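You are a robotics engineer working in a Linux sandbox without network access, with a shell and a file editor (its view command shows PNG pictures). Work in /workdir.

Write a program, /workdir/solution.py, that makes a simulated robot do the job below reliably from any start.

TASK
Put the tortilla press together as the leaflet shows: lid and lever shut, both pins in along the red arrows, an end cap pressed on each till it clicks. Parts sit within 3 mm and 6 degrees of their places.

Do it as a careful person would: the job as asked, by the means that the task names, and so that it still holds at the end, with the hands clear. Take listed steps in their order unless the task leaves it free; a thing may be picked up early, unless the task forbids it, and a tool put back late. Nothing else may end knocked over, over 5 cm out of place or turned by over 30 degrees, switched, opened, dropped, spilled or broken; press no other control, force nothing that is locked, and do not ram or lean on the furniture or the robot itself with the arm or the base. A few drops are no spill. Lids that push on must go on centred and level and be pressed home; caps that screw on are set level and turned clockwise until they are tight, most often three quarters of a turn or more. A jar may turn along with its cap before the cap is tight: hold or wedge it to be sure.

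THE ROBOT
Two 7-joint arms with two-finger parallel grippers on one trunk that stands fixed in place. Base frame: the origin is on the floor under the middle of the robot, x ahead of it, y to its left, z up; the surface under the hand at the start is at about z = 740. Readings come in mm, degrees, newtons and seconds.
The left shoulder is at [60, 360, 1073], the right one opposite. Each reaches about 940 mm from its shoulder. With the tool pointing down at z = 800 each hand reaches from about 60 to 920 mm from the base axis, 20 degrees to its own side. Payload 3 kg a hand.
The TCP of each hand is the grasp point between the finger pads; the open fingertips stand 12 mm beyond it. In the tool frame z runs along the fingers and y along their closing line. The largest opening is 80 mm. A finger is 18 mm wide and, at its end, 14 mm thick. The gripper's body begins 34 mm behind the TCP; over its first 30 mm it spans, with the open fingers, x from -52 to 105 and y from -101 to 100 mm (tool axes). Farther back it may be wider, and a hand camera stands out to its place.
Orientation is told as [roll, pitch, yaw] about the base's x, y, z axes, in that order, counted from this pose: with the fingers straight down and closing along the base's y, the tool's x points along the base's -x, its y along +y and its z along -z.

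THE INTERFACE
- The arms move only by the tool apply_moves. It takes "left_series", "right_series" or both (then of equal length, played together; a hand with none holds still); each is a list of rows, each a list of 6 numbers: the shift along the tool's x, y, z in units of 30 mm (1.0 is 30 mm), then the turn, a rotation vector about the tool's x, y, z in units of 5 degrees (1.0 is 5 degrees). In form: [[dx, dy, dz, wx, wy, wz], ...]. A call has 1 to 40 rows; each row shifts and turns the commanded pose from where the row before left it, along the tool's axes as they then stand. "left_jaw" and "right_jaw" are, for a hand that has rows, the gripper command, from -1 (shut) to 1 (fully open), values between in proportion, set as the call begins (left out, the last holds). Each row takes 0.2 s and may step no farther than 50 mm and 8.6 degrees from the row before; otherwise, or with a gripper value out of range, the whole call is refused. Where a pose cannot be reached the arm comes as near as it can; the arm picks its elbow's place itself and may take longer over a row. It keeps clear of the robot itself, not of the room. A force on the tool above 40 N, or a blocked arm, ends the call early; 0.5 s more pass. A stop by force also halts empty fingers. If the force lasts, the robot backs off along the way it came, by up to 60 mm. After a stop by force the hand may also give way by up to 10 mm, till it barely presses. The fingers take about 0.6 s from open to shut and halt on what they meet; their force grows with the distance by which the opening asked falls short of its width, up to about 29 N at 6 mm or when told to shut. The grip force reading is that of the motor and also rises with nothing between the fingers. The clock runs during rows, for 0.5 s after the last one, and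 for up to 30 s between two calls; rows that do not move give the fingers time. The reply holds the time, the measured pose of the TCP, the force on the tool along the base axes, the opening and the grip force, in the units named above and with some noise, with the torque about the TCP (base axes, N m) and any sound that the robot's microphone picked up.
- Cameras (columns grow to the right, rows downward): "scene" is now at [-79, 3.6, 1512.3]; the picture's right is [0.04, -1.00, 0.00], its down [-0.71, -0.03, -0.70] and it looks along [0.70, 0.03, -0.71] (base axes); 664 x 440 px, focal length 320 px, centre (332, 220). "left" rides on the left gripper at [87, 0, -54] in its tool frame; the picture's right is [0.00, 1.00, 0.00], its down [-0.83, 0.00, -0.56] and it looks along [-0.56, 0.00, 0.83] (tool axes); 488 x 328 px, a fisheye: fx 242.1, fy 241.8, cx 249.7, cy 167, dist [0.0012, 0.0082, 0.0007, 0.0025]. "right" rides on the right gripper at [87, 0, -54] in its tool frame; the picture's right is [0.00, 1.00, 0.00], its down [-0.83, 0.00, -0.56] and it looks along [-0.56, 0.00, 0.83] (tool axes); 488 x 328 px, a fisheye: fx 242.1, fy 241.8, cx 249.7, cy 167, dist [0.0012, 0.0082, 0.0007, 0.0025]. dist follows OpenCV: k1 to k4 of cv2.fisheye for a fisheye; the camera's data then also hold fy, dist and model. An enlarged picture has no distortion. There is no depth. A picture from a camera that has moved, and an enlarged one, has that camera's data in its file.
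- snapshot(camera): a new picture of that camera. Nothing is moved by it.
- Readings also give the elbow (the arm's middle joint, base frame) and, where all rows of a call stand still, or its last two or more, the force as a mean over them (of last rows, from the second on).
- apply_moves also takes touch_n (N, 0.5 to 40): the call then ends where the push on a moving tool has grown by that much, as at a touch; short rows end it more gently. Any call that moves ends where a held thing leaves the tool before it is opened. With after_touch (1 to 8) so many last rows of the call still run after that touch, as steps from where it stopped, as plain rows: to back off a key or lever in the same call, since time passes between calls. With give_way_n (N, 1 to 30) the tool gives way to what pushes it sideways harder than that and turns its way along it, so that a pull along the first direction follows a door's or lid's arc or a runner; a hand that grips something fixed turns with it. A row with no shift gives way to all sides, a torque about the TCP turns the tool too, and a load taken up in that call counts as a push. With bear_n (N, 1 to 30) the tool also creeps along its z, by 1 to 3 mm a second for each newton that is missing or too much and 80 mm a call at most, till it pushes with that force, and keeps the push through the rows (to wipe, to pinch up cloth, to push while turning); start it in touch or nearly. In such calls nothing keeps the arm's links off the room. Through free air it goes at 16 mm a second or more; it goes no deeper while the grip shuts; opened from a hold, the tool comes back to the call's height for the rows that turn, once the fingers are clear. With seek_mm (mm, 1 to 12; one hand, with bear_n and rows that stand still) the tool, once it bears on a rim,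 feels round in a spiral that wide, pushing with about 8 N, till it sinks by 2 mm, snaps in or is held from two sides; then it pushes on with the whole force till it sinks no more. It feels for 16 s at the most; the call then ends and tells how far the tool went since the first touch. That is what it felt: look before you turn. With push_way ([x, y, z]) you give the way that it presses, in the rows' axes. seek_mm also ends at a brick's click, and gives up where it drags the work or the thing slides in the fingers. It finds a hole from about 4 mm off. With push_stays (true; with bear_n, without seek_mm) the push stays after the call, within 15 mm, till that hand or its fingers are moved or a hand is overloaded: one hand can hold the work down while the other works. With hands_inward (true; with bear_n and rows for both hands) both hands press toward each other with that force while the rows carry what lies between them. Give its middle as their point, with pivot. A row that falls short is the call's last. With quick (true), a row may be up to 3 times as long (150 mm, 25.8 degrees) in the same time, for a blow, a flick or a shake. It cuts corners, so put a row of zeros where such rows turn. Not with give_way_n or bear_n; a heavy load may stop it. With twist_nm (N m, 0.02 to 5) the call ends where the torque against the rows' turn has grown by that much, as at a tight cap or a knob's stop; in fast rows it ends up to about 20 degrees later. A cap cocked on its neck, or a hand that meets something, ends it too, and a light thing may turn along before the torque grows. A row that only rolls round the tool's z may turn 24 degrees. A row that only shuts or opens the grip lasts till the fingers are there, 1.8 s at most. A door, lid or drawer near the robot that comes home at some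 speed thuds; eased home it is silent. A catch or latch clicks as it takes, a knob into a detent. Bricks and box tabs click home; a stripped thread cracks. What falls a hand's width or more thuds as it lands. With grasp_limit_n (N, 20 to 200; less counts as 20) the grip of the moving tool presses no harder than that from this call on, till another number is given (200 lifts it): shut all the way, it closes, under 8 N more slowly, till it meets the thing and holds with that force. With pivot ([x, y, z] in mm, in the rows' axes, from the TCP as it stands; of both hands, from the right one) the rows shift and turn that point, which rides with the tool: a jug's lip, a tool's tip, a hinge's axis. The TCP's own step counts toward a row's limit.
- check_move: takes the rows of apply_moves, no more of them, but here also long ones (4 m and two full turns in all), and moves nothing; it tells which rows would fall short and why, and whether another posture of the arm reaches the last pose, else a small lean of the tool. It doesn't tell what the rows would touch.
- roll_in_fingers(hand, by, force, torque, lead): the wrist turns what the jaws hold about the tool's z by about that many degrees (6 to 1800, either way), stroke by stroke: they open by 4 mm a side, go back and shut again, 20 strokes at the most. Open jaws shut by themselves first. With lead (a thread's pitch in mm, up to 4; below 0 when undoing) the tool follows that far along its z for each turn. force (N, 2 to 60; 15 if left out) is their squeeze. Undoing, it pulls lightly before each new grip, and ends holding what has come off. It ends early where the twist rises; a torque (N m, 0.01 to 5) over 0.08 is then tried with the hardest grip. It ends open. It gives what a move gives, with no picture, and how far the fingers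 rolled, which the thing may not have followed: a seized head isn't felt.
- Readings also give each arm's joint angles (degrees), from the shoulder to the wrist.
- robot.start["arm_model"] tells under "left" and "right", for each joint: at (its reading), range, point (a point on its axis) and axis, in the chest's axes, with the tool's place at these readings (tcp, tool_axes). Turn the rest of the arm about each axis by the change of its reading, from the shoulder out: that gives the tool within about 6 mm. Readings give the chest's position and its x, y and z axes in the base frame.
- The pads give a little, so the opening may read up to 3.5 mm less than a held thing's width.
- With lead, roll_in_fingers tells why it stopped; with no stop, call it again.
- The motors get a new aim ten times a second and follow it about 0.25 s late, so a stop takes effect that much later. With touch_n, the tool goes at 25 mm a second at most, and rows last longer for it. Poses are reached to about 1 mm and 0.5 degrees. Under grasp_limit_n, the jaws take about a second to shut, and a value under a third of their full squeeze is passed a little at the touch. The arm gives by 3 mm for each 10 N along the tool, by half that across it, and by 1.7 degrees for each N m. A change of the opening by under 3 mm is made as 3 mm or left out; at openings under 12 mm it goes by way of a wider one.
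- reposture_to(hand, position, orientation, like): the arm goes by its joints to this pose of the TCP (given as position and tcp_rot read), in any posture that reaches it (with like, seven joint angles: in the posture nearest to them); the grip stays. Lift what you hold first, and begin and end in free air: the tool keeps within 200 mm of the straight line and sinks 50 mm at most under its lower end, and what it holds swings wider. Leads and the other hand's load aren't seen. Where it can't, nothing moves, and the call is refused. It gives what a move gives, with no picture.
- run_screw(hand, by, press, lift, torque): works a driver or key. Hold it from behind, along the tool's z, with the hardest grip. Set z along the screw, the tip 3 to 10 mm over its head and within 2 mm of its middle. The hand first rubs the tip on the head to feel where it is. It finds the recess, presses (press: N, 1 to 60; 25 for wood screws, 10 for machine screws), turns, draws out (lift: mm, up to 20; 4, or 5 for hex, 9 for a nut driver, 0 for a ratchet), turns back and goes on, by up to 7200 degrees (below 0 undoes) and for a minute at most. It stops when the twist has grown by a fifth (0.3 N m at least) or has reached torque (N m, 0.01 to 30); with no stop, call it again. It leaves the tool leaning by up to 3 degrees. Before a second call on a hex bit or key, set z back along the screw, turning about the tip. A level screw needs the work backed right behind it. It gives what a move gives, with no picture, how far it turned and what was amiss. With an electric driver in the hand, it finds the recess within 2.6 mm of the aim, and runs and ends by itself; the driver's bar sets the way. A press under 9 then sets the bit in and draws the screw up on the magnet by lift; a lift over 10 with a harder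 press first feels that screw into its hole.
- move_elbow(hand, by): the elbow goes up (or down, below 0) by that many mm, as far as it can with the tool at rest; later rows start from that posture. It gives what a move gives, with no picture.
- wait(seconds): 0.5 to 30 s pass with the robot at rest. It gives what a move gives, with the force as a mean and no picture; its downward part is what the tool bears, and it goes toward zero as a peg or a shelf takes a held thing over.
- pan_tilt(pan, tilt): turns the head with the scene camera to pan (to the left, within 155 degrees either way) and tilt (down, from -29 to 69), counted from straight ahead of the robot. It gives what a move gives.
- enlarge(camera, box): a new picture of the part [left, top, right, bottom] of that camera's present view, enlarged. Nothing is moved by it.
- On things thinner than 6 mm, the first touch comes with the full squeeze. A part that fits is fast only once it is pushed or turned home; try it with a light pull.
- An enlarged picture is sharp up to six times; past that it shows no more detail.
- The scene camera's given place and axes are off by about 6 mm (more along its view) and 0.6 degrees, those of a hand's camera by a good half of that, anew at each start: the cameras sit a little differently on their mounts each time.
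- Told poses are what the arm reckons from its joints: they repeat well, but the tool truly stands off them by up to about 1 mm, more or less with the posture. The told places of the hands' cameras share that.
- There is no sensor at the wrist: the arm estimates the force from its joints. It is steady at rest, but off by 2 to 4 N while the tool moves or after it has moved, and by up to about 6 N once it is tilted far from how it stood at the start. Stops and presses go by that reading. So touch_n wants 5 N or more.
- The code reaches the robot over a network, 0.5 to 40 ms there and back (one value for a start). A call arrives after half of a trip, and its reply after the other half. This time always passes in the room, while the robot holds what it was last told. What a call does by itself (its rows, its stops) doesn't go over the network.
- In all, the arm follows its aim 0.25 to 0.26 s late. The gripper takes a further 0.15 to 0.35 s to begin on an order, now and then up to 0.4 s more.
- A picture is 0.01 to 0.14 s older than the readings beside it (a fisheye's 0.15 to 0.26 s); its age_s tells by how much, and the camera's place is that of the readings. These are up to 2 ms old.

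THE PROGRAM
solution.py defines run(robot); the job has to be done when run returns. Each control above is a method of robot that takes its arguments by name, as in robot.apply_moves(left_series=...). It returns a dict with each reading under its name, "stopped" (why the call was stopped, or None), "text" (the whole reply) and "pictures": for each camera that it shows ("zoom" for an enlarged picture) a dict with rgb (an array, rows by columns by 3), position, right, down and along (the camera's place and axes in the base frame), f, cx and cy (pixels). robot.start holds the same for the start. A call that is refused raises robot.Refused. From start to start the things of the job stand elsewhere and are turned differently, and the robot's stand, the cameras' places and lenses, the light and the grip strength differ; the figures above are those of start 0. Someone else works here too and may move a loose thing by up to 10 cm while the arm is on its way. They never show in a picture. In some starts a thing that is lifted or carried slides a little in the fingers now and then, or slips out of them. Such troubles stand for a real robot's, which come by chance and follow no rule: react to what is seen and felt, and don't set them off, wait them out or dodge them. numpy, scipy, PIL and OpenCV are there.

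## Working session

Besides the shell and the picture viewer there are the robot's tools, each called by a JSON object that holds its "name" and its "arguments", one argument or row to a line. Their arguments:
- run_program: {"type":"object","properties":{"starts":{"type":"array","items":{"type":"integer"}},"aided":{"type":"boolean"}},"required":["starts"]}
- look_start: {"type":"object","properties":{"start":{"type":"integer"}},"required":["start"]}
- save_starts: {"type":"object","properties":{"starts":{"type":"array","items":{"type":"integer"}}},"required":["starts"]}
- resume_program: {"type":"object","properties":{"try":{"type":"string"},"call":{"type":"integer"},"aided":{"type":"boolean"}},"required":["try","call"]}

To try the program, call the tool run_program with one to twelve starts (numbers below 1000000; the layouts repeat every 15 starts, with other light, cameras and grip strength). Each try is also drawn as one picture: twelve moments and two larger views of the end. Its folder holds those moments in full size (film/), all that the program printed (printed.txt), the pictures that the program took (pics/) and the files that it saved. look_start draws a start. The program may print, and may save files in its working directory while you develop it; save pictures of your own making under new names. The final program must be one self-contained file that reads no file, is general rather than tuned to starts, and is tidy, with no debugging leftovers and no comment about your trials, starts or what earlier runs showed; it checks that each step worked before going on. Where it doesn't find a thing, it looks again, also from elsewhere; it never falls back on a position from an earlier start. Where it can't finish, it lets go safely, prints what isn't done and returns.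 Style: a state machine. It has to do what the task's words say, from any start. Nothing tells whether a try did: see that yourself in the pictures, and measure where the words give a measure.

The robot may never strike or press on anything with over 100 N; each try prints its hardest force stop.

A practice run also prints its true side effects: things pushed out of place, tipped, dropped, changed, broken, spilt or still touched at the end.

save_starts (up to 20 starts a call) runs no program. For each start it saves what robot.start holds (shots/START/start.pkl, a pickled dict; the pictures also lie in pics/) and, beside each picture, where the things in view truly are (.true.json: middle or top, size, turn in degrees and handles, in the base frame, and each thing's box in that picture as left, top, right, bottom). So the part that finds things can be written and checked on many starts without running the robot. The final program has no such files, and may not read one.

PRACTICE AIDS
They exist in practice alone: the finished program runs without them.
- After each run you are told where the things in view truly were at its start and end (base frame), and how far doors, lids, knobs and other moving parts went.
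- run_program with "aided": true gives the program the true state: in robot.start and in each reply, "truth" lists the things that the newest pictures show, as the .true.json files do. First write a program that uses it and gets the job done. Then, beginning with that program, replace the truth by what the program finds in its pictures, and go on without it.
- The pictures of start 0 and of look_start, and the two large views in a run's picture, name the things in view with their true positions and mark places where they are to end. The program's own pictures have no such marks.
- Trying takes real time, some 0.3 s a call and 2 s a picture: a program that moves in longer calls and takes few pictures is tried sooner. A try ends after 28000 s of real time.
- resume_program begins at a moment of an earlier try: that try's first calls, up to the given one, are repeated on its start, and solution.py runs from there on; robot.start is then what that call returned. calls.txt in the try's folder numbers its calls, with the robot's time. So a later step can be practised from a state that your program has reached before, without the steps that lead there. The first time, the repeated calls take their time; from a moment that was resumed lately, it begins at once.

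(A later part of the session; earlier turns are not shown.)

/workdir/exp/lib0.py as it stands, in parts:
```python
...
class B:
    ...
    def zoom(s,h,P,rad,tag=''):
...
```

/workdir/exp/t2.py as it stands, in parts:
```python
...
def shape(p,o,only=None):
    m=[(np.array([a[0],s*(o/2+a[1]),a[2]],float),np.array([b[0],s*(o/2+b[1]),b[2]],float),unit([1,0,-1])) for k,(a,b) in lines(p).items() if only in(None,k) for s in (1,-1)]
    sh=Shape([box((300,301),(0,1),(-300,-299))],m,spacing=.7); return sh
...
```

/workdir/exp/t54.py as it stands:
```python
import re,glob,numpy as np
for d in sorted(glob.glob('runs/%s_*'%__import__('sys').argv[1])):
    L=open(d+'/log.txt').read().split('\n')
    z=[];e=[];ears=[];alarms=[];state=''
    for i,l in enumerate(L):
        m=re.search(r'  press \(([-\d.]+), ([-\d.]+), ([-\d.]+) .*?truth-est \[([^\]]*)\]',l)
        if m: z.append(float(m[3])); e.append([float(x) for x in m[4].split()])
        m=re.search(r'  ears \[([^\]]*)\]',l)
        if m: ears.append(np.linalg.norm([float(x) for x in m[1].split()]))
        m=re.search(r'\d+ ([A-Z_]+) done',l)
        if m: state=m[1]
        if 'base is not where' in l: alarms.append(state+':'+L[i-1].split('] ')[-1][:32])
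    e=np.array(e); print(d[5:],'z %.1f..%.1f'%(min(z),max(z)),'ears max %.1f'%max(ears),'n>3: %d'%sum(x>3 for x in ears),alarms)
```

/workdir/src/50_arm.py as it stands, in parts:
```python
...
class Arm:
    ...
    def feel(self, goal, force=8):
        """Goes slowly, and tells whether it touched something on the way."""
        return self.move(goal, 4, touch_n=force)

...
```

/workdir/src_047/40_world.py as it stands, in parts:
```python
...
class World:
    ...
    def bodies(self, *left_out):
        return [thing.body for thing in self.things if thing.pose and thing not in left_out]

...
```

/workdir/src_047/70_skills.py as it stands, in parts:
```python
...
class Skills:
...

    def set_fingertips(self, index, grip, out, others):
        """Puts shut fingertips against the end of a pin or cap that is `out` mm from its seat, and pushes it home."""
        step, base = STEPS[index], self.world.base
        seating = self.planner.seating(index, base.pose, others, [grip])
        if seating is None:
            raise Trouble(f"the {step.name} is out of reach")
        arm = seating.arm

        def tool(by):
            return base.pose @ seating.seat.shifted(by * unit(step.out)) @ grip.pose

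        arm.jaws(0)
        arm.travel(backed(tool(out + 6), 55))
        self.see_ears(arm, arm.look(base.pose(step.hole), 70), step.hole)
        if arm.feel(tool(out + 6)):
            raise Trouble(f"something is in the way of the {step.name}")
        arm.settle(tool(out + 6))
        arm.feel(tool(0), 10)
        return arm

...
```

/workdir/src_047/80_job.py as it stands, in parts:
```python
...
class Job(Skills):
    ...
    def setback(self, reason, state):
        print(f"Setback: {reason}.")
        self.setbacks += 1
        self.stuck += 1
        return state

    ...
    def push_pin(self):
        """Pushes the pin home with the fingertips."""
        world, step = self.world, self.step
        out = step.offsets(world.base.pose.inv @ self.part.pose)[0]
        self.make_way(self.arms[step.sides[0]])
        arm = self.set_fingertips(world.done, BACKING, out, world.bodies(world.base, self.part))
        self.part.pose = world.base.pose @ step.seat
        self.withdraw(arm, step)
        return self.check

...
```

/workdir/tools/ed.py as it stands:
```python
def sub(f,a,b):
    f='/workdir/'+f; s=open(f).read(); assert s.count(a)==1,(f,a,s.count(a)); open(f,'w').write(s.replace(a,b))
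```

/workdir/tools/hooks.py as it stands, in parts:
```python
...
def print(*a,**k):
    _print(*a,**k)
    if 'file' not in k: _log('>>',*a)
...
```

```bash
cd /workdir && ls runs/047_start212/pics/*zoom.png | wc -l; ls runs/047_start212/pics/ | grep png | tail -62 | tr '\n' ' '; python3 - <<'EOF'
import cv2,glob,numpy as np
f=sorted(glob.glob('/workdir/runs/047_start212/pics/*zoom.png'))
ims=[cv2.imread(x) for x in f[-16:-10]]
h=max(i.shape[0] for i in ims); w=max(i.shape[1] for i in ims)
ims=[cv2.copyMakeBorder(i,0,h-i.shape[0],0,w-i.shape[1],0) for i in ims]
cv2.imwrite('/workdir/v/a.png',np.vstack([np.hstack(ims[:3]),np.hstack(ims[3:])])); print(f[-16:-10])
EOF
```

```text
149
498_zoom.png 506_zoom.png 518_zoom.png 521_zoom.png 525_zoom.png 538_zoom.png 541_zoom.png 545_zoom.png 558_zoom.png 561_zoom.png 565_zoom.png 577_zoom.png 580_zoom.png 585_zoom.png 597_zoom.png 600_zoom.png 604_zoom.png 617_zoom.png 620_zoom.png 624_zoom.png 636_zoom.png 639_zoom.png 644_zoom.png 654_zoom.png 657_zoom.png 661_zoom.png 673_zoom.png 677_zoom.png 681_zoom.png 693_zoom.png 696_zoom.png 700_zoom.png 713_zoom.png 716_zoom.png 720_zoom.png 732_zoom.png 735_zoom.png 739_zoom.png 752_zoom.png 755_zoom.png 759_zoom.png 771_zoom.png 774_zoom.png 778_zoom.png 791_zoom.png 794_zoom.png 798_zoom.png 810_zoom.png 813_zoom.png 817_zoom.png 830_zoom.png 833_zoom.png 838_zoom.png 842_zoom.png 849_zoom.png 865_zoom.png 869_zoom.png 882_zoom.png 905_zoom.png 909_zoom.png 912_zoom.png 915_zoom.png ['/workdir/runs/047_start212/pics/798_zoom.png', '/workdir/runs/047_start212/pics/810_zoom.png', '/workdir/runs/047_start212/pics/813_zoom.png', '/workdir/runs/047_start212/pics/817_zoom.png', '/workdir/runs/047_start212/pics/830_zoom.png', '/workdir/runs/047_start212/pics/833_zoom.png']
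```

View /workdir/v/a.png

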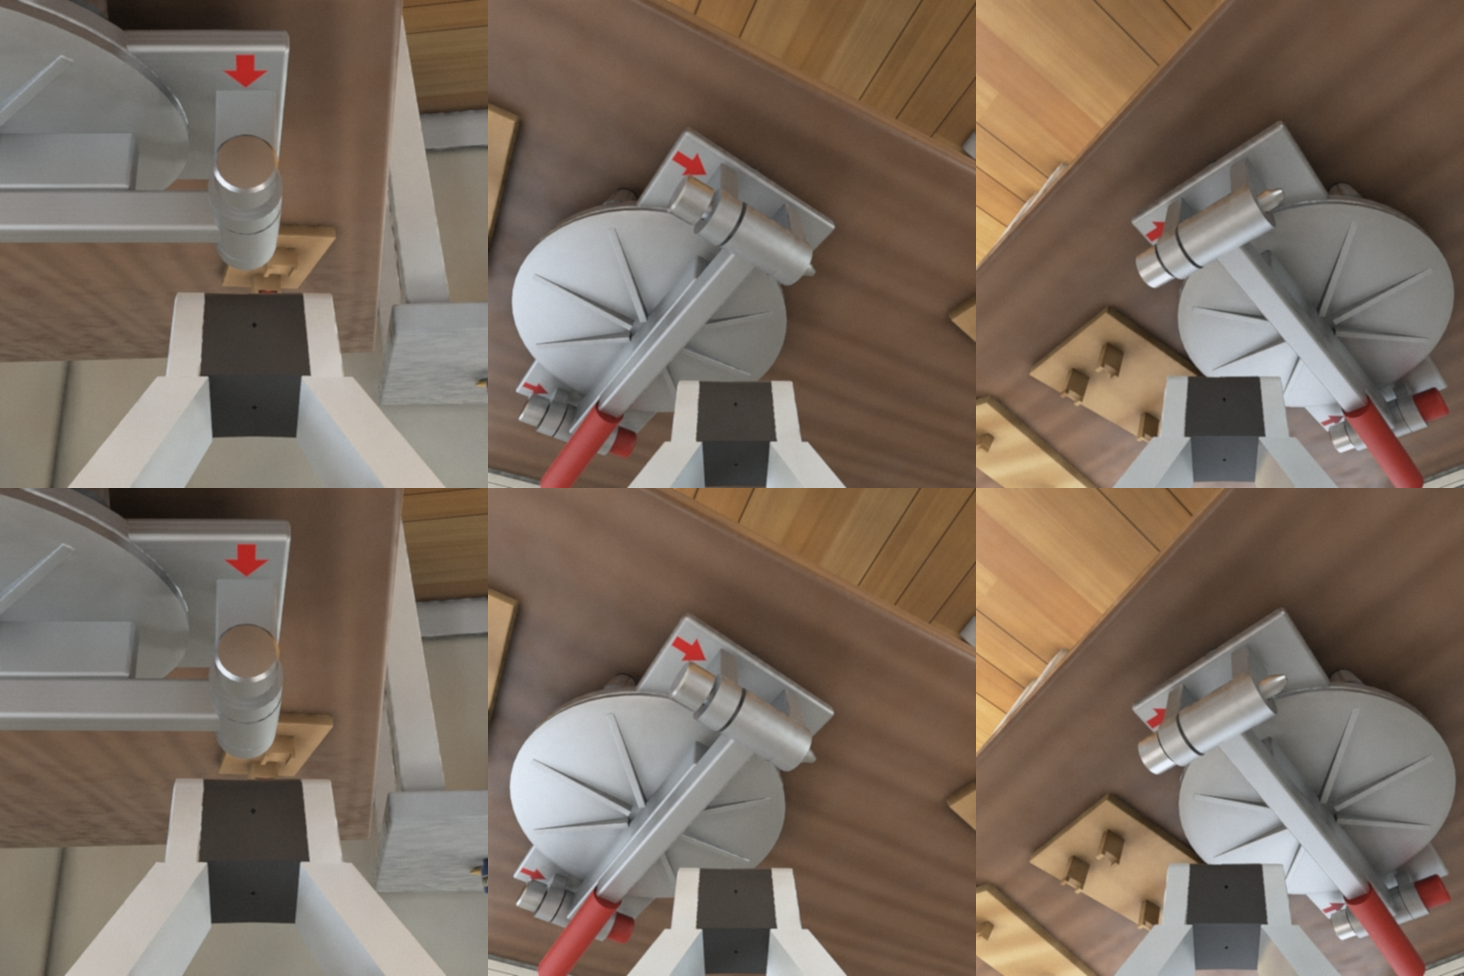

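```bash
cd /workdir && grep -h "seated pin" runs/04[145]*/log.txt runs/037*/log.txt | grep True | sed 's/.*\[ *//; s/\]//' | awk '{print $1}' | sort -n | awk '{a[NR]=$1} END{print NR; for(i=0;i<=10;i++) printf "%s ", a[int(1+(NR-1)*i/10)]; print ""}'; grep -h "seated cap" runs/04[145]*/log.txt runs/037*/log.txt | grep True | sed 's/.*\[ *//; s/\]//' | awk '{print $1}' | sort -n | awk '{a[NR]=$1} END{print NR; for(i=0;i<=10;i++) printf "%s ", a[int(1+(NR-1)*i/10)]; print ""}'; grep -h -A8 "PUSH_PIN" runs/045*/log.txt | grep "feel" | awk 'NR%2==0' | cut -c1-150 | head -24
```

```text
94
-0.2 -0. 0.1 0.1 0.1 0.2 0.3 0.5 0.6 0.9 1.5 
94
-0.5 0.6 0.8 0.9 0.9 1. 1. 1. 1.1 1.1 1.2 
  414   feel right (721.8, 55.6, 789.1 | 180.0, 25.0, -107.8)  e [ 0.4 -1.8  0.1] F [-1.43 -1.77 -1.89]
  809   feel right (533.8, 114.1, 807.3 | -180.0, 25.0, -107.1)  e [-0.5  0.   0.6] F [-1.84  0.33 -0.68]
  540   feel right (753.5, -7.4, 789.2 | 180.0, 25.0, -100.4)  e [-0.3  0.1  0.8] F [-0.58 -1.38  2.22]
  859   feel right (560.2, 25.7, 807.4 | -180.0, 25.0, -99.4)  e [-0.   0.1 -0.1] F [-0.29 -1.17  2.3 ]
  407   feel right (751.5, -6.0, 789.4 | 180.0, 25.0, -100.4)  e [-0.7 -0.2 -0.3] F [ 2.08 -2.15  1.54]
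  790   feel right (558.3, 26.2, 807.2 | -180.0, 25.0, -99.1)  e [ 0.3 -0.3  0.7] F [ 1.64 -3.06 -0.04]
  357   feel right (795.9, 16.4, 789.0 | -180.0, 25.0, -110.0)  e [ 0.2 -1.1 -0.8] F [-1.74 -1.75 -1.36]
  733   feel right (609.9, 83.1, 807.1 | -180.0, 25.0, -109.7)  e [ 0.5 -0.4  0.7] F [-2.48 -2.1  -0.5 ]
  357   feel right (716.6, 47.7, 788.8 | -180.0, 25.0, -99.9)  e [ 0.6 -1.1  0.1] F [-0.33 -2.47  1.62]
  857   feel right (522.4, 80.2, 807.1 | -180.0, 25.0, -99.6)  e [ 0.2 -0.4  0.3] F [ 1.06 -0.09  0.82]
  351   feel right (736.7, 30.7, 789.0 | -180.0, 25.0, -99.6)  e [-0.1  0.  -0.4] F [ 0.04  0.66 -0.01]
  757   feel right (542.6, 62.3, 807.2 | -180.0, 25.0, -98.8)  e [ 0.1 -0.4 -0.2] F [ 0.47 -0.46  0.45]
  360   feel right (705.5, 69.7, 788.4 | -180.0, 25.0, -110.1)  e [-0.4 -0.8  0.3] F [ 0.84 -0.94  1.55]
  736   feel right (520.3, 134.9, 807.3 | -180.0, 25.0, -109.1)  e [-0.6 -0.3 -0.7] F [-0.67  1.68  1.56]
  378   feel right (739.1, -2.4, 789.1 | 180.0, 25.0, -110.4)  e [ 0.1 -0.2 -0.6] F [ 1.4  -1.45  0.19]
  746   feel right (553.9, 64.0, 807.4 | -180.0, 25.0, -109.4)  e [-0.1  0.3  0.9] F [ 1.5  -1.3  -0.58]
  341   feel right (707.4, 24.4, 789.7 | 180.0, 25.0, -120.2)  e [ 0.  -0.7 -0.2] F [-2.95 -0.95  0.16]
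  706   feel right (536.5, 121.8, 807.5 | 180.0, 25.0, -119.0)  e [-0.8 -0.8 -0.2] F [-3.2   0.21 -0.9 ]
  422   feel right (741.4, -19.6, 789.2 | -180.0, 25.0, -109.9)  e [-0.6 -0.8  0.1] F [ 0.31 -2.55  0.35]
  865   feel right (552.5, 64.7, 807.5 | -180.0, 25.0, -110.7)  e [-0.3  0.4 -0.5] F [-0.91  0.23  2.68]
  583   feel right (686.0, 58.5, 789.3 | -180.0, 25.0, -120.3)  e [ 0.3 -0.1 -0.6] F [ 0.48  0.1  -0.74]
  936   feel right (515.4, 158.0, 807.5 | -180.0, 25.0, -119.9)  e [-0.4 -0.1 -0. ] F [-1.63  0.1   0.46]
  398   feel right (762.0, 99.8, 788.9 | -174.5, 24.9, -88.0)  e [-0.5  0.1  0.1] F [-1.37 -1.51 -1.02]
  774   feel right (566.1, 99.6, 807.2 | -180.0, 25.0, -89.5)  e [ 0.7  0.1 -0.2] F [-0.47 -1.9   0.25]
```

```bash
cd /workdir && python3 - <<'EOF'
import sys; sys.path.insert(0,'tools')
from ed import sub
sub('src/70_skills.py','''    def set_fingertips(self, index, grip, out, others):
        """Puts shut fingertips against the end of a pin or cap that is `out` mm from its seat, and pushes it home."""
''','''    def set_fingertips(self, index, grip, out, others, beyond=0):
        """Puts shut fingertips against a pin or cap that is `out` mm from its seat, and pushes to `beyond` the seat."""
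''')
sub('src/70_skills.py','''        arm.feel(tool(0), 10)
''','''        arm.feel(tool(-beyond), 10)
''')
sub('src/80_job.py','''        """Pushes the pin home with the fingertips."""
''','''        """Pushes the pin home with the fingertips, a little farther after each setback."""
''')
sub('src/80_job.py','world.bodies(world.base, self.part))\n        self.part.pose','world.bodies(world.base, self.part), min(2 * self.stuck, 6))\n        self.part.pose')
EOF
awk 'length>125{print FILENAME": "FNR": "length}' src/*.py; tools/build.sh
```

```text
2333 solution.py
```

{"name": "run_program", "arguments": {
  "starts": [212,150,151,152,153,154,155,156,157,162,163,164],
  "aided": true
}}

```text
start 212: the program ran to its end; ended at 852 s after 554 calls; force stops 0; side effects: none; picture: runs/048_start212/film.png
truly, at the start (base frame, mm): press base middle [727.0, 147.0, 776.0], turned 0.0 degrees; press lid middle [764.0, 426.0, 753.0], turned 88.0 degrees; press lever middle [678.0, -259.0, 760.0], turned 104.0 degrees; hinge pin middle [610.0, -33.0, 770.0], turned -2.0 degrees; hinge pin middle [680.0, -35.0, 770.0], turned -2.0 degrees; end cap middle [596.0, 389.0, 769.0], turned 164.0 degrees; end cap middle [579.0, 332.0, 769.0], turned 164.0 degrees; lever rest middle [663.0, -199.0, 751.0], turned -109.0 degrees; pin rest middle [644.0, -36.0, 755.0], turned -92.0 degrees; cap rest middle [588.0, 360.0, 751.0], turned -106.0 degrees
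truly, at the end (base frame, mm): press base middle [666.0, 114.0, 776.0], turned -100.0 degrees; press lid middle [681.0, 112.0, 781.0], turned -99.0 degrees; press lever middle [667.0, 115.0, 808.0], turned -100.0 degrees; hinge pin middle [568.0, 130.0, 800.0], turned -10.0 degrees; hinge pin middle [764.0, 98.0, 782.0], turned -10.0 degrees; end cap middle [574.0, 162.0, 800.0], turned 171.0 degrees; end cap middle [769.0, 130.0, 782.0], turned -9.0 degrees; cap rest middle [588.0, 360.0, 751.0], turned -106.0 degrees; yellow tin middle [650.0, -730.0, 749.0], turned -84.0 degrees
Setback: the pin of the lid is 3.5 mm out, 0.3 mm aside and 0.2 degrees off.
Setback: the pin of the lever is 2.8 mm out, 0.6 mm aside and 0.2 degrees off.
The lid lies 0.3 mm and the lever 0.0 mm off the middle.
The press is put together.

start 150: the program ran to its end; ended at 840 s after 544 calls; force stops 0; side effects: none; picture: runs/048_start150/film.png
truly, at the start (base frame, mm): press base middle [773.0, 83.0, 776.0], turned -74.0 degrees; press lid middle [771.0, 356.0, 753.0], turned -139.0 degrees; press lever middle [582.0, -324.0, 756.0], turned -156.0 degrees; hinge pin middle [781.0, -113.0, 770.0], turned 17.0 degrees; hinge pin middle [847.0, -92.0, 770.0], turned 17.0 degrees; end cap middle [574.0, 327.0, 769.0], turned 169.0 degrees; end cap middle [563.0, 269.0, 769.0], turned 169.0 degrees; cap rest middle [569.0, 298.0, 751.0], turned -101.0 degrees; lever rest middle [667.0, -282.0, 751.0], turned -123.0 degrees; pin rest middle [814.0, -105.0, 755.0], turned -73.0 degrees
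truly, at the end (base frame, mm): press base middle [666.0, 61.0, 776.0], turned -100.0 degrees; press lid middle [682.0, 59.0, 781.0], turned -100.0 degrees; press lever middle [668.0, 61.0, 808.0], turned -100.0 degrees; hinge pin middle [764.0, 45.0, 782.0], turned -10.0 degrees; hinge pin middle [569.0, 78.0, 800.0], turned -10.0 degrees; end cap middle [574.0, 110.0, 800.0], turned 170.0 degrees; end cap middle [769.0, 78.0, 782.0], turned 170.0 degrees; cap rest middle [569.0, 298.0, 751.0], turned -101.0 degrees; lever rest middle [666.0, -286.0, 751.0], turned -124.0 degrees
Setback: the lid had to be laid down elsewhere first.
The lid lies 0.1 mm and the lever 0.3 mm off the middle.
The press is put together.

start 151: the program ran to its end; ended at 843 s after 549 calls; force stops 0; side effects: none; picture: runs/048_start151/film.png
truly, at the start (base frame, mm): press base middle [695.0, 24.0, 776.0], turned 93.0 degrees; press lid middle [830.0, 322.0, 753.0], turned 38.0 degrees; press lever middle [839.0, -282.0, 762.0], turned 115.0 degrees; hinge pin middle [740.0, -150.0, 770.0], turned -3.0 degrees; hinge pin middle [809.0, -154.0, 770.0], turned -3.0 degrees; end cap middle [649.0, 369.0, 769.0], turned 159.0 degrees; end cap middle [627.0, 313.0, 769.0], turned 159.0 degrees; cap rest middle [639.0, 341.0, 751.0], turned -111.0 degrees; lever rest middle [743.0, -269.0, 751.0], turned -98.0 degrees; pin rest middle [774.0, -155.0, 755.0], turned -93.0 degrees
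truly, at the end (base frame, mm): press base middle [663.0, 44.0, 776.0], turned -109.0 degrees; press lid middle [678.0, 39.0, 781.0], turned -109.0 degrees; press lever middle [664.0, 44.0, 808.0], turned -109.0 degrees; hinge pin middle [756.0, 11.0, 782.0], turned -19.0 degrees; hinge pin middle [569.0, 77.0, 800.0], turned -19.0 degrees; end cap middle [580.0, 108.0, 800.0], turned -12.0 degrees; end cap middle [767.0, 43.0, 782.0], turned 161.0 degrees; cap rest middle [637.0, 341.0, 751.0], turned -111.0 degrees
Setback: the lever had to be laid down elsewhere first.
The lid lies 0.2 mm and the lever 0.5 mm off the middle.
The press is put together.

start 152: the program ran to its end; ended at 812 s after 529 calls; force stops 1, the hardest at 40 N; side effects: none; picture: runs/048_start152/film.png
truly, at the start (base frame, mm): press base middle [727.0, 147.0, 776.0], turned 0.0 degrees; press lid middle [764.0, 426.0, 753.0], turned 88.0 degrees; press lever middle [678.0, -259.0, 760.0], turned 104.0 degrees; hinge pin middle [610.0, -33.0, 770.0], turned -2.0 degrees; hinge pin middle [680.0, -35.0, 770.0], turned -2.0 degrees; end cap middle [596.0, 389.0, 769.0], turned 164.0 degrees; end cap middle [579.0, 331.0, 769.0], turned 164.0 degrees; lever rest middle [663.0, -199.0, 751.0], turned -109.0 degrees; cap rest middle [588.0, 360.0, 751.0], turned -106.0 degrees; pin rest middle [644.0, -37.0, 755.0], turned -92.0 degrees
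truly, at the end (base frame, mm): press base middle [665.0, 116.0, 776.0], turned -99.0 degrees; press lid middle [681.0, 114.0, 781.0], turned -99.0 degrees; press lever middle [667.0, 116.0, 808.0], turned -100.0 degrees; hinge pin middle [568.0, 133.0, 800.0], turned -9.0 degrees; hinge pin middle [763.0, 100.0, 782.0], turned -9.0 degrees; end cap middle [573.0, 165.0, 800.0], turned 171.0 degrees; end cap middle [768.0, 132.0, 782.0], turned 171.0 degrees; cap rest middle [587.0, 360.0, 751.0], turned -107.0 degrees; yellow tin middle [650.0, -730.0, 749.0], turned -84.0 degrees
The lid lies 0.5 mm and the lever 0.3 mm off the middle.
The press is put together.

start 153: the program ran to its end; ended at 838 s after 537 calls; force stops 0; side effects: none; picture: runs/048_start153/film.png
truly, at the start (base frame, mm): press base middle [784.0, 144.0, 776.0], turned -97.0 degrees; press lid middle [809.0, 424.0, 753.0], turned 158.0 degrees; press lever middle [801.0, -328.0, 755.0], turned -37.0 degrees; hinge pin middle [720.0, -69.0, 770.0], turned 2.0 degrees; hinge pin middle [790.0, -66.0, 770.0], turned 2.0 degrees; end cap middle [570.0, 332.0, 769.0], turned 173.0 degrees; end cap middle [562.0, 272.0, 769.0], turned 173.0 degrees; cap rest middle [567.0, 302.0, 751.0], turned -97.0 degrees; pin rest middle [754.0, -70.0, 755.0], turned -88.0 degrees; lever rest middle [830.0, -312.0, 751.0], turned -113.0 degrees
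truly, at the end (base frame, mm): press base middle [629.0, 132.0, 776.0], turned -109.0 degrees; press lid middle [644.0, 128.0, 781.0], turned -109.0 degrees; press lever middle [630.0, 132.0, 808.0], turned -109.0 degrees; hinge pin middle [723.0, 100.0, 782.0], turned -19.0 degrees; hinge pin middle [536.0, 165.0, 800.0], turned -19.0 degrees; end cap middle [546.0, 197.0, 800.0], turned 160.0 degrees; end cap middle [734.0, 132.0, 782.0], turned 160.0 degrees; cap rest middle [565.0, 302.0, 751.0], turned -97.0 degrees
The lid lies 0.5 mm and the lever 0.4 mm off the middle.
The press is put together.

start 154: the program ran to its end; ended at 824 s after 534 calls; force stops 0; side effects: none; picture: runs/048_start154/film.png
truly, at the start (base frame, mm): press base middle [741.0, 70.0, 776.0], turned -94.0 degrees; press lid middle [734.0, 292.0, 753.0], turned -175.0 degrees; press lever middle [654.0, -312.0, 756.0], turned -117.0 degrees; hinge pin middle [701.0, -109.0, 770.0], turned -17.0 degrees; hinge pin middle [768.0, -129.0, 770.0], turned -17.0 degrees; end cap middle [569.0, 359.0, 769.0], turned -173.0 degrees; end cap middle [577.0, 299.0, 769.0], turned -173.0 degrees; cap rest middle [574.0, 329.0, 751.0], turned -82.0 degrees; lever rest middle [710.0, -238.0, 751.0], turned -87.0 degrees; pin rest middle [733.0, -121.0, 755.0], turned -107.0 degrees
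truly, at the end (base frame, mm): press base middle [666.0, 79.0, 776.0], turned -109.0 degrees; press lid middle [680.0, 74.0, 781.0], turned -108.0 degrees; press lever middle [667.0, 79.0, 808.0], turned -108.0 degrees; hinge pin middle [760.0, 48.0, 782.0], turned -19.0 degrees; hinge pin middle [572.0, 111.0, 800.0], turned -19.0 degrees; end cap middle [583.0, 143.0, 800.0], turned 161.0 degrees; end cap middle [770.0, 79.0, 782.0], turned -19.0 degrees; cap rest middle [572.0, 329.0, 751.0], turned -82.0 degrees
The lid lies 0.0 mm and the lever 0.5 mm off the middle.
The press is put together.

start 155: the program ran to its end; ended at 851 s after 552 calls; force stops 0; side effects: none; picture: runs/048_start155/film.png
truly, at the start (base frame, mm): press base middle [697.0, 47.0, 776.0], turned 86.0 degrees; press lid middle [787.0, 282.0, 753.0], turned 50.0 degrees; press lever middle [830.0, -179.0, 758.0], turned 9.0 degrees; hinge pin middle [653.0, -136.0, 770.0], turned 19.0 degrees; hinge pin middle [720.0, -114.0, 770.0], turned 19.0 degrees; end cap middle [580.0, 319.0, 769.0], turned -179.0 degrees; end cap middle [581.0, 259.0, 769.0], turned -179.0 degrees; cap rest middle [581.0, 289.0, 751.0], turned -89.0 degrees; pin rest middle [687.0, -128.0, 755.0], turned -71.0 degrees; lever rest middle [757.0, -310.0, 751.0], turned -72.0 degrees
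truly, at the end (base frame, mm): press base middle [665.0, 60.0, 776.0], turned -100.0 degrees; press lid middle [681.0, 58.0, 781.0], turned -100.0 degrees; press lever middle [667.0, 60.0, 808.0], turned -100.0 degrees; hinge pin middle [568.0, 77.0, 800.0], turned -10.0 degrees; hinge pin middle [763.0, 43.0, 782.0], turned -10.0 degrees; end cap middle [574.0, 109.0, 800.0], turned 170.0 degrees; end cap middle [769.0, 76.0, 782.0], turned 168.0 degrees; cap rest middle [580.0, 289.0, 751.0], turned -88.0 degrees
Setback: the lid slipped out of the left hand.
The lid lies 0.8 mm and the lever 0.1 mm off the middle.
The press is put together.

start 156: the program ran to its end; ended at 841 s after 559 calls; force stops 0; side effects: none; picture: runs/048_start156/film.png
truly, at the start (base frame, mm): press base middle [808.0, 80.0, 776.0], turned -44.0 degrees; press lid middle [881.0, 397.0, 753.0], turned 71.0 degrees; press lever middle [795.0, -360.0, 756.0], turned -55.0 degrees; hinge pin middle [740.0, -129.0, 770.0], turned 6.0 degrees; hinge pin middle [810.0, -122.0, 770.0], turned 6.0 degrees; end cap middle [685.0, 375.0, 769.0], turned 163.0 degrees; end cap middle [668.0, 317.0, 769.0], turned 163.0 degrees; cap rest middle [677.0, 346.0, 751.0], turned -107.0 degrees; pin rest middle [775.0, -128.0, 755.0], turned -84.0 degrees
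truly, at the end (base frame, mm): press base middle [721.0, 60.0, 776.0], turned -100.0 degrees; press lid middle [736.0, 58.0, 781.0], turned -99.0 degrees; press lever middle [722.0, 60.0, 808.0], turned -100.0 degrees; hinge pin middle [819.0, 44.0, 782.0], turned 170.0 degrees; hinge pin middle [623.0, 77.0, 800.0], turned -10.0 degrees; end cap middle [629.0, 109.0, 800.0], turned 170.0 degrees; end cap middle [824.0, 76.0, 782.0], turned 170.0 degrees; cap rest middle [676.0, 346.0, 751.0], turned -106.0 degrees
Setback: the lever slipped out of the right hand.
The lid lies 0.1 mm and the lever 0.6 mm off the middle.
The press is put together.

start 157: the program ran to its end; ended at 875 s after 579 calls; force stops 0; side effects: none; picture: runs/048_start157/film.png
truly, at the start (base frame, mm): press base middle [691.0, 65.0, 776.0], turned 90.0 degrees; press lid middle [787.0, 381.0, 753.0], turned -63.0 degrees; press lever middle [570.0, -357.0, 756.0], turned 26.0 degrees; hinge pin middle [660.0, -152.0, 770.0], turned 27.0 degrees; hinge pin middle [722.0, -119.0, 770.0], turned 27.0 degrees; end cap middle [610.0, 379.0, 769.0], turned 178.0 degrees; end cap middle [608.0, 319.0, 769.0], turned 178.0 degrees; lever rest middle [661.0, -312.0, 751.0], turned -112.0 degrees; pin rest middle [691.0, -138.0, 755.0], turned -62.0 degrees; cap rest middle [610.0, 349.0, 751.0], turned -92.0 degrees
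truly, at the end (base frame, mm): press base middle [630.0, 115.0, 776.0], turned -99.0 degrees; press lid middle [646.0, 113.0, 781.0], turned -100.0 degrees; press lever middle [631.0, 114.0, 808.0], turned -100.0 degrees; hinge pin middle [532.0, 131.0, 800.0], turned -9.0 degrees; hinge pin middle [728.0, 99.0, 782.0], turned -9.0 degrees; end cap middle [538.0, 164.0, 800.0], turned 171.0 degrees; end cap middle [733.0, 132.0, 782.0], turned 171.0 degrees; cap rest middle [610.0, 349.0, 751.0], turned -92.0 degrees; lever rest middle [662.0, -312.0, 751.0], turned -113.0 degrees
Setback: the lid is not where it was seen.
Setback: the lever slipped out of the right hand.
The lid lies 0.4 mm and the lever 0.7 mm off the middle.
The press is put together.

start 162: the program ran to its end; ended at 988 s after 621 calls; force stops 1, the hardest at 40 N; side effects: none; picture: runs/048_start162/film.png
truly, at the start (base frame, mm): press base middle [699.0, 27.0, 776.0], turned 136.0 degrees; press lid middle [826.0, 324.0, 753.0], turned 122.0 degrees; press lever middle [919.0, -179.0, 756.0], turned 20.0 degrees; hinge pin middle [711.0, -190.0, 770.0], turned 1.0 degrees; hinge pin middle [781.0, -189.0, 770.0], turned 1.0 degrees; end cap middle [631.0, 291.0, 769.0], turned 176.0 degrees; end cap middle [627.0, 232.0, 769.0], turned 176.0 degrees; cap rest middle [629.0, 261.0, 751.0], turned -94.0 degrees; pin rest middle [746.0, -192.0, 755.0], turned -89.0 degrees; lever rest middle [800.0, -312.0, 751.0], turned -92.0 degrees
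truly, at the end (base frame, mm): press base middle [665.0, 77.0, 776.0], turned -111.0 degrees; press lid middle [679.0, 72.0, 781.0], turned -111.0 degrees; press lever middle [666.0, 78.0, 808.0], turned -110.0 degrees; hinge pin middle [757.0, 42.0, 782.0], turned -21.0 degrees; hinge pin middle [572.0, 113.0, 800.0], turned -21.0 degrees; end cap middle [584.0, 144.0, 800.0], turned 159.0 degrees; end cap middle [769.0, 73.0, 782.0], turned 159.0 degrees; cap rest middle [629.0, 261.0, 751.0], turned -94.0 degrees; blue salsa cup middle [369.0, 820.0, 763.0], turned 90.0 degrees
Setback: the left arm was stopped: stopped in row 2 (left hand): the force on the tool passed its limit at 40 N (the readings are from after the stop); the commanded pose is now the measured one.
Setback: the base had to be moved again.
Setback: the lever had to be laid down elsewhere first.
The lid lies 0.1 mm and the lever 0.8 mm off the middle.
The press is put together.

start 163: the program ran to its end; ended at 904 s after 582 calls; force stops 0; side effects: none; picture: runs/048_start163/film.png
truly, at the start (base frame, mm): press base middle [756.0, 116.0, 776.0], turned 91.0 degrees; press lid middle [792.0, 332.0, 753.0], turned -120.0 degrees; press lever middle [746.0, -267.0, 762.0], turned 58.0 degrees; hinge pin middle [724.0, -33.0, 770.0], turned -25.0 degrees; hinge pin middle [787.0, -63.0, 770.0], turned -25.0 degrees; end cap middle [589.0, 347.0, 769.0], turned -161.0 degrees; end cap middle [609.0, 290.0, 769.0], turned -161.0 degrees; cap rest middle [600.0, 319.0, 751.0], turned -71.0 degrees; lever rest middle [716.0, -220.0, 751.0], turned -63.0 degrees; pin rest middle [754.0, -50.0, 755.0], turned -115.0 degrees
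truly, at the end (base frame, mm): press base middle [626.0, 152.0, 776.0], turned -120.0 degrees; press lid middle [640.0, 144.0, 781.0], turned -119.0 degrees; press lever middle [627.0, 151.0, 808.0], turned -120.0 degrees; hinge pin middle [712.0, 103.0, 782.0], turned -30.0 degrees; hinge pin middle [540.0, 201.0, 800.0], turned -30.0 degrees; end cap middle [557.0, 229.0, 800.0], turned 150.0 degrees; end cap middle [729.0, 132.0, 782.0], turned 150.0 degrees; cap rest middle [598.0, 318.0, 751.0], turned -71.0 degrees; yellow tin middle [650.0, -730.0, 749.0], turned -84.0 degrees
Setback: the lid had to be laid down elsewhere first.
Setback: the base is not where it was seen.
Setback: the base had to be moved again.
The lid lies 0.1 mm and the lever 0.4 mm off the middle.
The press is put together.

start 164: the program ran to its end; ended at 798 s after 513 calls; force stops 0; side effects: none; picture: runs/048_start164/film.png
truly, at the start (base frame, mm): press base middle [777.0, 219.0, 776.0], turned -67.0 degrees; press lid middle [786.0, 520.0, 753.0], turned 163.0 degrees; press lever middle [728.0, -235.0, 762.0], turned -152.0 degrees; hinge pin middle [720.0, 37.0, 770.0], turned -2.0 degrees; hinge pin middle [789.0, 34.0, 770.0], turned -2.0 degrees; end cap middle [583.0, 310.0, 769.0], turned 165.0 degrees; end cap middle [567.0, 252.0, 769.0], turned 165.0 degrees; cap rest middle [576.0, 281.0, 751.0], turned -105.0 degrees; lever rest middle [803.0, -173.0, 751.0], turned -70.0 degrees; pin rest middle [754.0, 33.0, 755.0], turned -92.0 degrees
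truly, at the end (base frame, mm): press base middle [627.0, 145.0, 776.0], turned -89.0 degrees; press lid middle [643.0, 146.0, 781.0], turned -88.0 degrees; press lever middle [629.0, 145.0, 808.0], turned -89.0 degrees; hinge pin middle [726.0, 148.0, 782.0], turned 1.0 degrees; hinge pin middle [529.0, 143.0, 800.0], turned 1.0 degrees; end cap middle [528.0, 176.0, 800.0], turned -179.0 degrees; end cap middle [726.0, 181.0, 782.0], turned 1.0 degrees; cap rest middle [575.0, 281.0, 751.0], turned -106.0 degrees; yellow tin middle [650.0, -730.0, 749.0], turned -84.0 degrees
The lid lies 0.0 mm and the lever 0.5 mm off the middle.
The press is put together.
```

```bash
cd /workdir; grep "  camera\|pads" runs/048_start212/log.txt | cut -c1-170; grep -A22 "PUSH_PIN" runs/048_start212/log.txt | grep "PUSH\|ears\|feel\|press \|seated" | cut -c1-170 | head -24; for s in 152 162; do grep -B5 -A4 "passed its" runs/048_start$s/log.txt | cut -c1-200; done; python3 exp/t54.py 048
```

```text
   36    fit v[2, 3, 4] BASE 0.73 4776mm d(0.7,0.1) pads 0.91 149mm d(0.0,0.0) pads 0.84 149mm d(0.0,0.0)
   36    fit v[2, 3, 4] BASE 0.73 4776mm d(0.5,0.0) pads 0.91 149mm d(0.0,0.0) pads 0.85 149mm d(0.0,0.0)
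   36    fit v[2, 3, 4] BASE 0.73 4776mm d(0.0,0.0) pads 0.91 149mm d(0.0,0.0) pads 0.85 149mm d(0.0,0.0)
   36   camera left (-1.0, -3.2, -0.3 | 0.0, 0.0, 0.2) zoom 0.9971 (727.7, 148.4, 740.0 | -0.1, 0.0, 0.5)
   56    fit v[8, 9, 10] BASE 0.72 4704mm d(3.2,0.3) pads 0.90 149mm d(0.0,0.0) pads 0.85 149mm d(0.0,0.0)
   57    fit v[8, 9, 10] BASE 0.72 4693mm d(2.9,0.2) pads 0.90 149mm d(0.0,0.0) pads 0.86 149mm d(0.0,0.0)
   57    fit v[8, 9, 10] BASE 0.72 4693mm d(0.2,0.0) pads 0.90 149mm d(0.0,0.0) pads 0.86 149mm d(0.0,0.0)
   57   camera right (-1.5, -2.1, -7.4 | 0.1, -0.0, -0.0) zoom 0.9837 (727.0, 149.6, 740.0 | -0.1, 0.0, 0.5)
  284 PUSH_PIN done 1 call 192 MB 191
  289   ears [ 0.  -1.3 -0.4]
  291   feel right (747.7, 15.4, 788.4 | -180.0, 25.0, -99.9)  e [-0.1 -0.5  0.7] F [-0.86 -2.62 -0.07]
  295   feel right (753.6, 49.0, 788.4 | -180.0, 25.0, -99.9)  e [-0.7 -0.  -0.6] F [ 0.91 -1.67 -0.97]
  304   press (666.4, 116.0, 739.3 | -0.0, -0.0, -100.2) truth-est [ 0.6 -1.2  0.7] (-0.0, -0.3, 28.1 | -0.0, 0.0, 0.4)
  304   seated pin of the lid True (33.5, 97.9, 42.7 | 0.1, 0.0, 89.8) [3.5 0.3 0.2]
  304 PUSH_PIN done 1 call 211 MB 191
  310   ears [-0.9 -0.7 -0.1]
  313   feel right (751.9, 41.9, 788.2 | 180.0, 25.0, -100.2)  e [ 0.1 -0.2 -0.8] F [-0.07 -2.66 -0.67]
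  319   feel right (753.9, 53.2, 788.2 | 180.0, 25.0, -100.2)  e [ 0.2 -0.6 -0.1] F [ 0.1  -1.99 -0.74]
  330   press (666.5, 116.1, 739.2 | -0.0, -0.0, -100.2) truth-est [ 0.5 -1.3  0.8] (0.1, -0.2, 28.2 | -0.0, -0.0, 0.4)
  330   seated pin of the lid True (30.2, 98.0, 42.8 | 0.2, 0.0, 89.9) [0.2 0.2 0.3]
  642 PUSH_PIN done 4 call 432 MB 191
  646   ears [ 0.4 -1.1 -0.2]
  649   feel right (556.8, 68.9, 806.8 | -180.0, 25.0, -99.6)  e [ 0.3  0.7 -0.5] F [-0.33 -1.4   0.7 ]
  654   feel right (559.2, 83.1, 806.8 | -180.0, 25.0, -99.6)  e [ 0.4  0.2 -0.5] F [-0.73 -1.69 -0.68]
  666   press (667.4, 115.3, 740.1 | 0.0, -0.0, -99.6) truth-est [-0.3 -1.4 -0.1] (-0.4, 0.1, 28.0 | -0.0, 0.0, 0.1) (-0.1, -100.0, 60.9 | -0.1, 0.0, 0.1)
  666   seated pin of the lever True (32.8, -100.2, 60.4 | -0.1, 0.0, 89.9) [2.8 0.6 0.2]
  666 PUSH_PIN done 4 call 451 MB 191
  673   ears [ 0.8 -0.7 -0.4]
  676   feel right (557.8, 74.0, 806.6 | -180.0, 25.0, -99.6)  e [1.  0.3 0. ] F [-0.63 -0.48  0.21]
  680   feel right (559.7, 84.7, 806.6 | -180.0, 25.0, -99.6)  e [ 0.  -0.6  0.3] F [-0.3  -3.02 -0.62]
  690   press (667.5, 115.3, 740.0 | 0.0, -0.0, -99.6) truth-est [-0.5 -1.5 -0. ] (-0.4, 0.1, 27.9 | -0.0, 0.0, 0.1) (-0.2, -100.0, 60.9 | -0.1, 0.0, 0.0)
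  690   seated pin of the lever True (32.1, -100.3, 60.5 | -0.2, 0.0, 90.0) [2.1 0.5 0.2]
  121    fit v[18] BASE 0.75 829mm d(0.1,0.0)
  121   press (727.9, 147.2, 740.2 | -0.0, -0.0, 0.2) truth-est [-0.9  0.8 -0.2]
  122   feel left (728.1, 46.8, 826.2 | 180.0, 0.0, 90.2)  e [0.1 0.1 0.6] F [ 1.13 -1.59  2.03]
  125   feel left (728.1, 46.8, 806.2 | 180.0, 0.0, 90.2)  e [0.  0.1 0. ] F [ 1.12 -2.17  2.73]
  129   jaws left 0 48.1
  146   ! {'stopped': 'stopped in row 7 (left hand): the force on the tool passed its limit a'}
  147   jaws left 80 79.9
  152   travel left (595.3, 143.4, 959.8 | 180.0, 0.0, 158.0) e [-0.3 -0.1 -1.2]
  155    fit v[19] BASE 0.78 1506mm d(1.1,0.1)
  155    fit v[19] BASE 0.59 1560mm d(1.0,0.0)
  117    fit v[18] BASE 0.72 1536mm d(0.2,0.0)
  117   press (698.2, 26.2, 740.0 | 0.0, -0.0, 136.1) truth-est [0.1 0.  0. ]
  118   feel left (767.7, 98.6, 826.0 | -180.0, 0.0, 46.1)  e [-0.   0.3  0.3] F [-0.63 -0.33 -0.06]
  121   feel left (767.7, 98.6, 806.0 | -180.0, 0.0, 46.1)  e [-0.4 -0.3 -0. ] F [-0.35 -0.36 -0.75]
  126   jaws left 0 48.0
  129   ! {'stopped': 'stopped in row 2 (left hand): the force on the tool passed its limit a'}
  129 >> Setback: the left arm was stopped: stopped in row 2 (left hand): the force on the tool passed its limit at 40 N (the readings are from after the stop); the commanded pose is now the measured 
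  129 RECOVER done 0 call 81 MB 190
  130   jaws left 80 79.9
  131   jaws left 89.9 79.9
  133   feel left (767.8, 98.4, 866.7 | -179.5, -0.2, 46.0)  e [-0.1  0.1  1.1] F [-0.38 -0.69 -1.23]
048_start150 z 739.6..740.5 ears max 1.5 n>3: 0 []
048_start151 z 739.6..740.9 ears max 1.8 n>3: 0 []
048_start152 z 739.6..740.7 ears max 1.7 n>3: 0 []
048_start153 z 739.3..740.2 ears max 1.6 n>3: 0 []
048_start154 z 739.7..740.7 ears max 1.6 n>3: 0 []
048_start155 z 739.1..740.3 ears max 1.7 n>3: 0 []
048_start156 z 739.3..740.3 ears max 1.8 n>3: 0 []
048_start157 z 739.3..740.7 ears max 1.3 n>3: 0 []
048_start162 z 739.4..740.5 ears max 1.6 n>3: 0 []
048_start163 z 739.5..740.7 ears max 1.3 n>3: 0 ['FETCH:BASE 0.11 1630mm d(2.5,0.1)']
048_start164 z 739.6..740.5 ears max 1.5 n>3: 0 []
048_start212 z 739.2..740.7 ears max 1.7 n>3: 0 []
```

```bash
cd /workdir && sed -n 74,86p runs/048_start162/calls.txt; sed -n 76,86p runs/048_start152/calls.txt; cat > solution.py <<'EOF'
def run(robot):
    s=robot.start
    print(s.get('text','')[:900])
    print({k:v for k,v in s.items() if k.startswith('left') or k.startswith('stop')})
    r=robot.snapshot(camera='left')
    print([t for t in r.get('truth',[]) if 'base' in t['name']])
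    r=robot.enlarge(camera='scene',box=[250,150,400,250])
    print([t for t in r.get('truth',[]) if 'base' in t['name']])
EOF
```

```text
74 99.9 s apply_moves
75 101.8 s apply_moves
76 102.9 s apply_moves
77 104.1 s apply_moves
78 105.2 s apply_moves
79 106.3 s apply_moves
80 108.9 s apply_moves
81 109.7 s apply_moves
82 111.8 s apply_moves
83 113.6 s apply_moves
84 117.7 s apply_moves
85 122.9 s apply_moves
86 123.9 s wait
76 106.7 s apply_moves
77 108.9 s apply_moves
78 111.0 s apply_moves
79 112.9 s apply_moves
80 114.5 s apply_moves
81 120.4 s apply_moves
82 121.4 s wait
83 121.5 s enlarge
84 122.7 s wait
85 122.7 s enlarge
86 125.8 s apply_moves
```

{"name": "resume_program", "arguments": {
  "try": "048_start162",
  "call": 81,
  "aided": true
}}

```text
start 162: the program ran to its end; ended at 110 s after 2 calls; force stops 1, the hardest at 40 N; side effects: press base is still touched; picture: runs/049_start162/film.png
truly, at the start (base frame, mm): press base middle [699.0, 27.0, 776.0], turned 136.0 degrees; press lid middle [826.0, 324.0, 753.0], turned 122.0 degrees; press lever middle [919.0, -179.0, 756.0], turned 20.0 degrees; hinge pin middle [711.0, -190.0, 770.0], turned 1.0 degrees; hinge pin middle [781.0, -189.0, 770.0], turned 1.0 degrees; end cap middle [631.0, 291.0, 769.0], turned 176.0 degrees; end cap middle [627.0, 232.0, 769.0], turned 176.0 degrees; cap rest middle [629.0, 261.0, 751.0], turned -94.0 degrees; pin rest middle [746.0, -192.0, 755.0], turned -89.0 degrees; lever rest middle [800.0, -312.0, 751.0], turned -92.0 degrees
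truly, at the end (base frame, mm): press base middle [699.0, 28.0, 776.0], turned 136.0 degrees; press lid middle [826.0, 324.0, 753.0], turned 122.0 degrees; press lever middle [919.0, -179.0, 756.0], turned 20.0 degrees; hinge pin middle [711.0, -190.0, 770.0], turned 1.0 degrees; hinge pin middle [781.0, -189.0, 770.0], turned 1.0 degrees; end cap middle [631.0, 291.0, 769.0], turned 176.0 degrees; end cap middle [627.0, 232.0, 769.0], turned 176.0 degrees; cap rest middle [629.0, 261.0, 751.0], turned -94.0 degrees; pin rest middle [746.0, -192.0, 755.0], turned -89.0 degrees; leaflet middle [1109.0, -81.0, 873.0], turned -89.0 degrees; lever rest middle [800.0, -312.0, 751.0], turned -92.0 degrees
clock: 109.7
left_position: [767.6, 99.0, 806.6]
left_tcp_rot: [-0.5, 0.2, -134.0]
left_contact_force: [1.5, 1.1, -0.5]
left_wrist_torque: [0.29, 0.07, -0.14]
left_opening: 48.0
left_finger_force: 40.0
left_joint angles: [19.8, 56.9, 0.8, 69.6, -1.3, 53.9, -113.0]
left_elbow: [351.1, 254.0, 1176.1]
right_position: [479.7, -510.7, 1051.4]
right_tcp_rot: [-0.1, 0.3, -0.2]
right_contact_force: [1.5, -2.0, -0.5]
right_wrist_torque: [0.25, 0.16, 0.12]
right_opening: 79.9
right_finger_force: 0.1
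right_joint angles: [-21.1, -16.0, 1.3, 139.1, 0.3, 57.1, -19.7]
right_elbow: [53.1, -355.2, 1398.8]
left joints allow a turn about the tool's z of: [110.0, -250.0]
chest position: [-0.1, -0.1, 1073.2]
chest axes: [[1.0, 0.0, -0.0001], [0.0, 1.0, -0.0001], [0.0001, 0.0001, 1.0]]
head pan, tilt: [4.4, 42.7]
stops so far: 1, the hardest at 40 N
stopped in row 2 (left hand): the force on the tool passed i
{'stopped': 'stopped in row 2 (left hand): the force on the tool passed its limit at 40 N (the readings are from after the stop); the commanded pose is now the measured one', 'left_position': [767.6, 99.0, 806.6], 'left_tcp_rot': [-0.5, 0.2, -134.0], 'left_contact_force': [1.5, 1.1, -0.5], 'left_wrist_torque': [0.29, 0.07, -0.14], 'left_opening': 48.0, 'left_finger_force': 40.0, 'left_joint angles': [19.8, 56.9, 0.8, 69.6, -1.3, 53.9, -113.0], 'left_elbow': [351.1, 254.0, 1176.1], "left joints allow a turn about the tool's z of": [110.0, -250.0], 'stops so far': '1, the hardest at 40 N', 'stopped in row 2 (left hand)': 'the force on the tool passed its limit at 40 N (the readings are from after the stop); the commanded pose is now the measured one'}
[{'name': 'press base', 'centre': [699.0, 28.0, 776.0], 'size': [160.0, 224.0, 72.0], 'yaw': 136.0, 'tilt': 0, 'foot_top_z': [740.0, 812.0]}]
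[{'name': 'press base', 'centre': [699.0, 28.0, 776.0], 'size': [160.0, 224.0, 72.0], 'yaw': 136.0, 'tilt': 0, 'foot_top_z': [740.0, 812.0]}]
```

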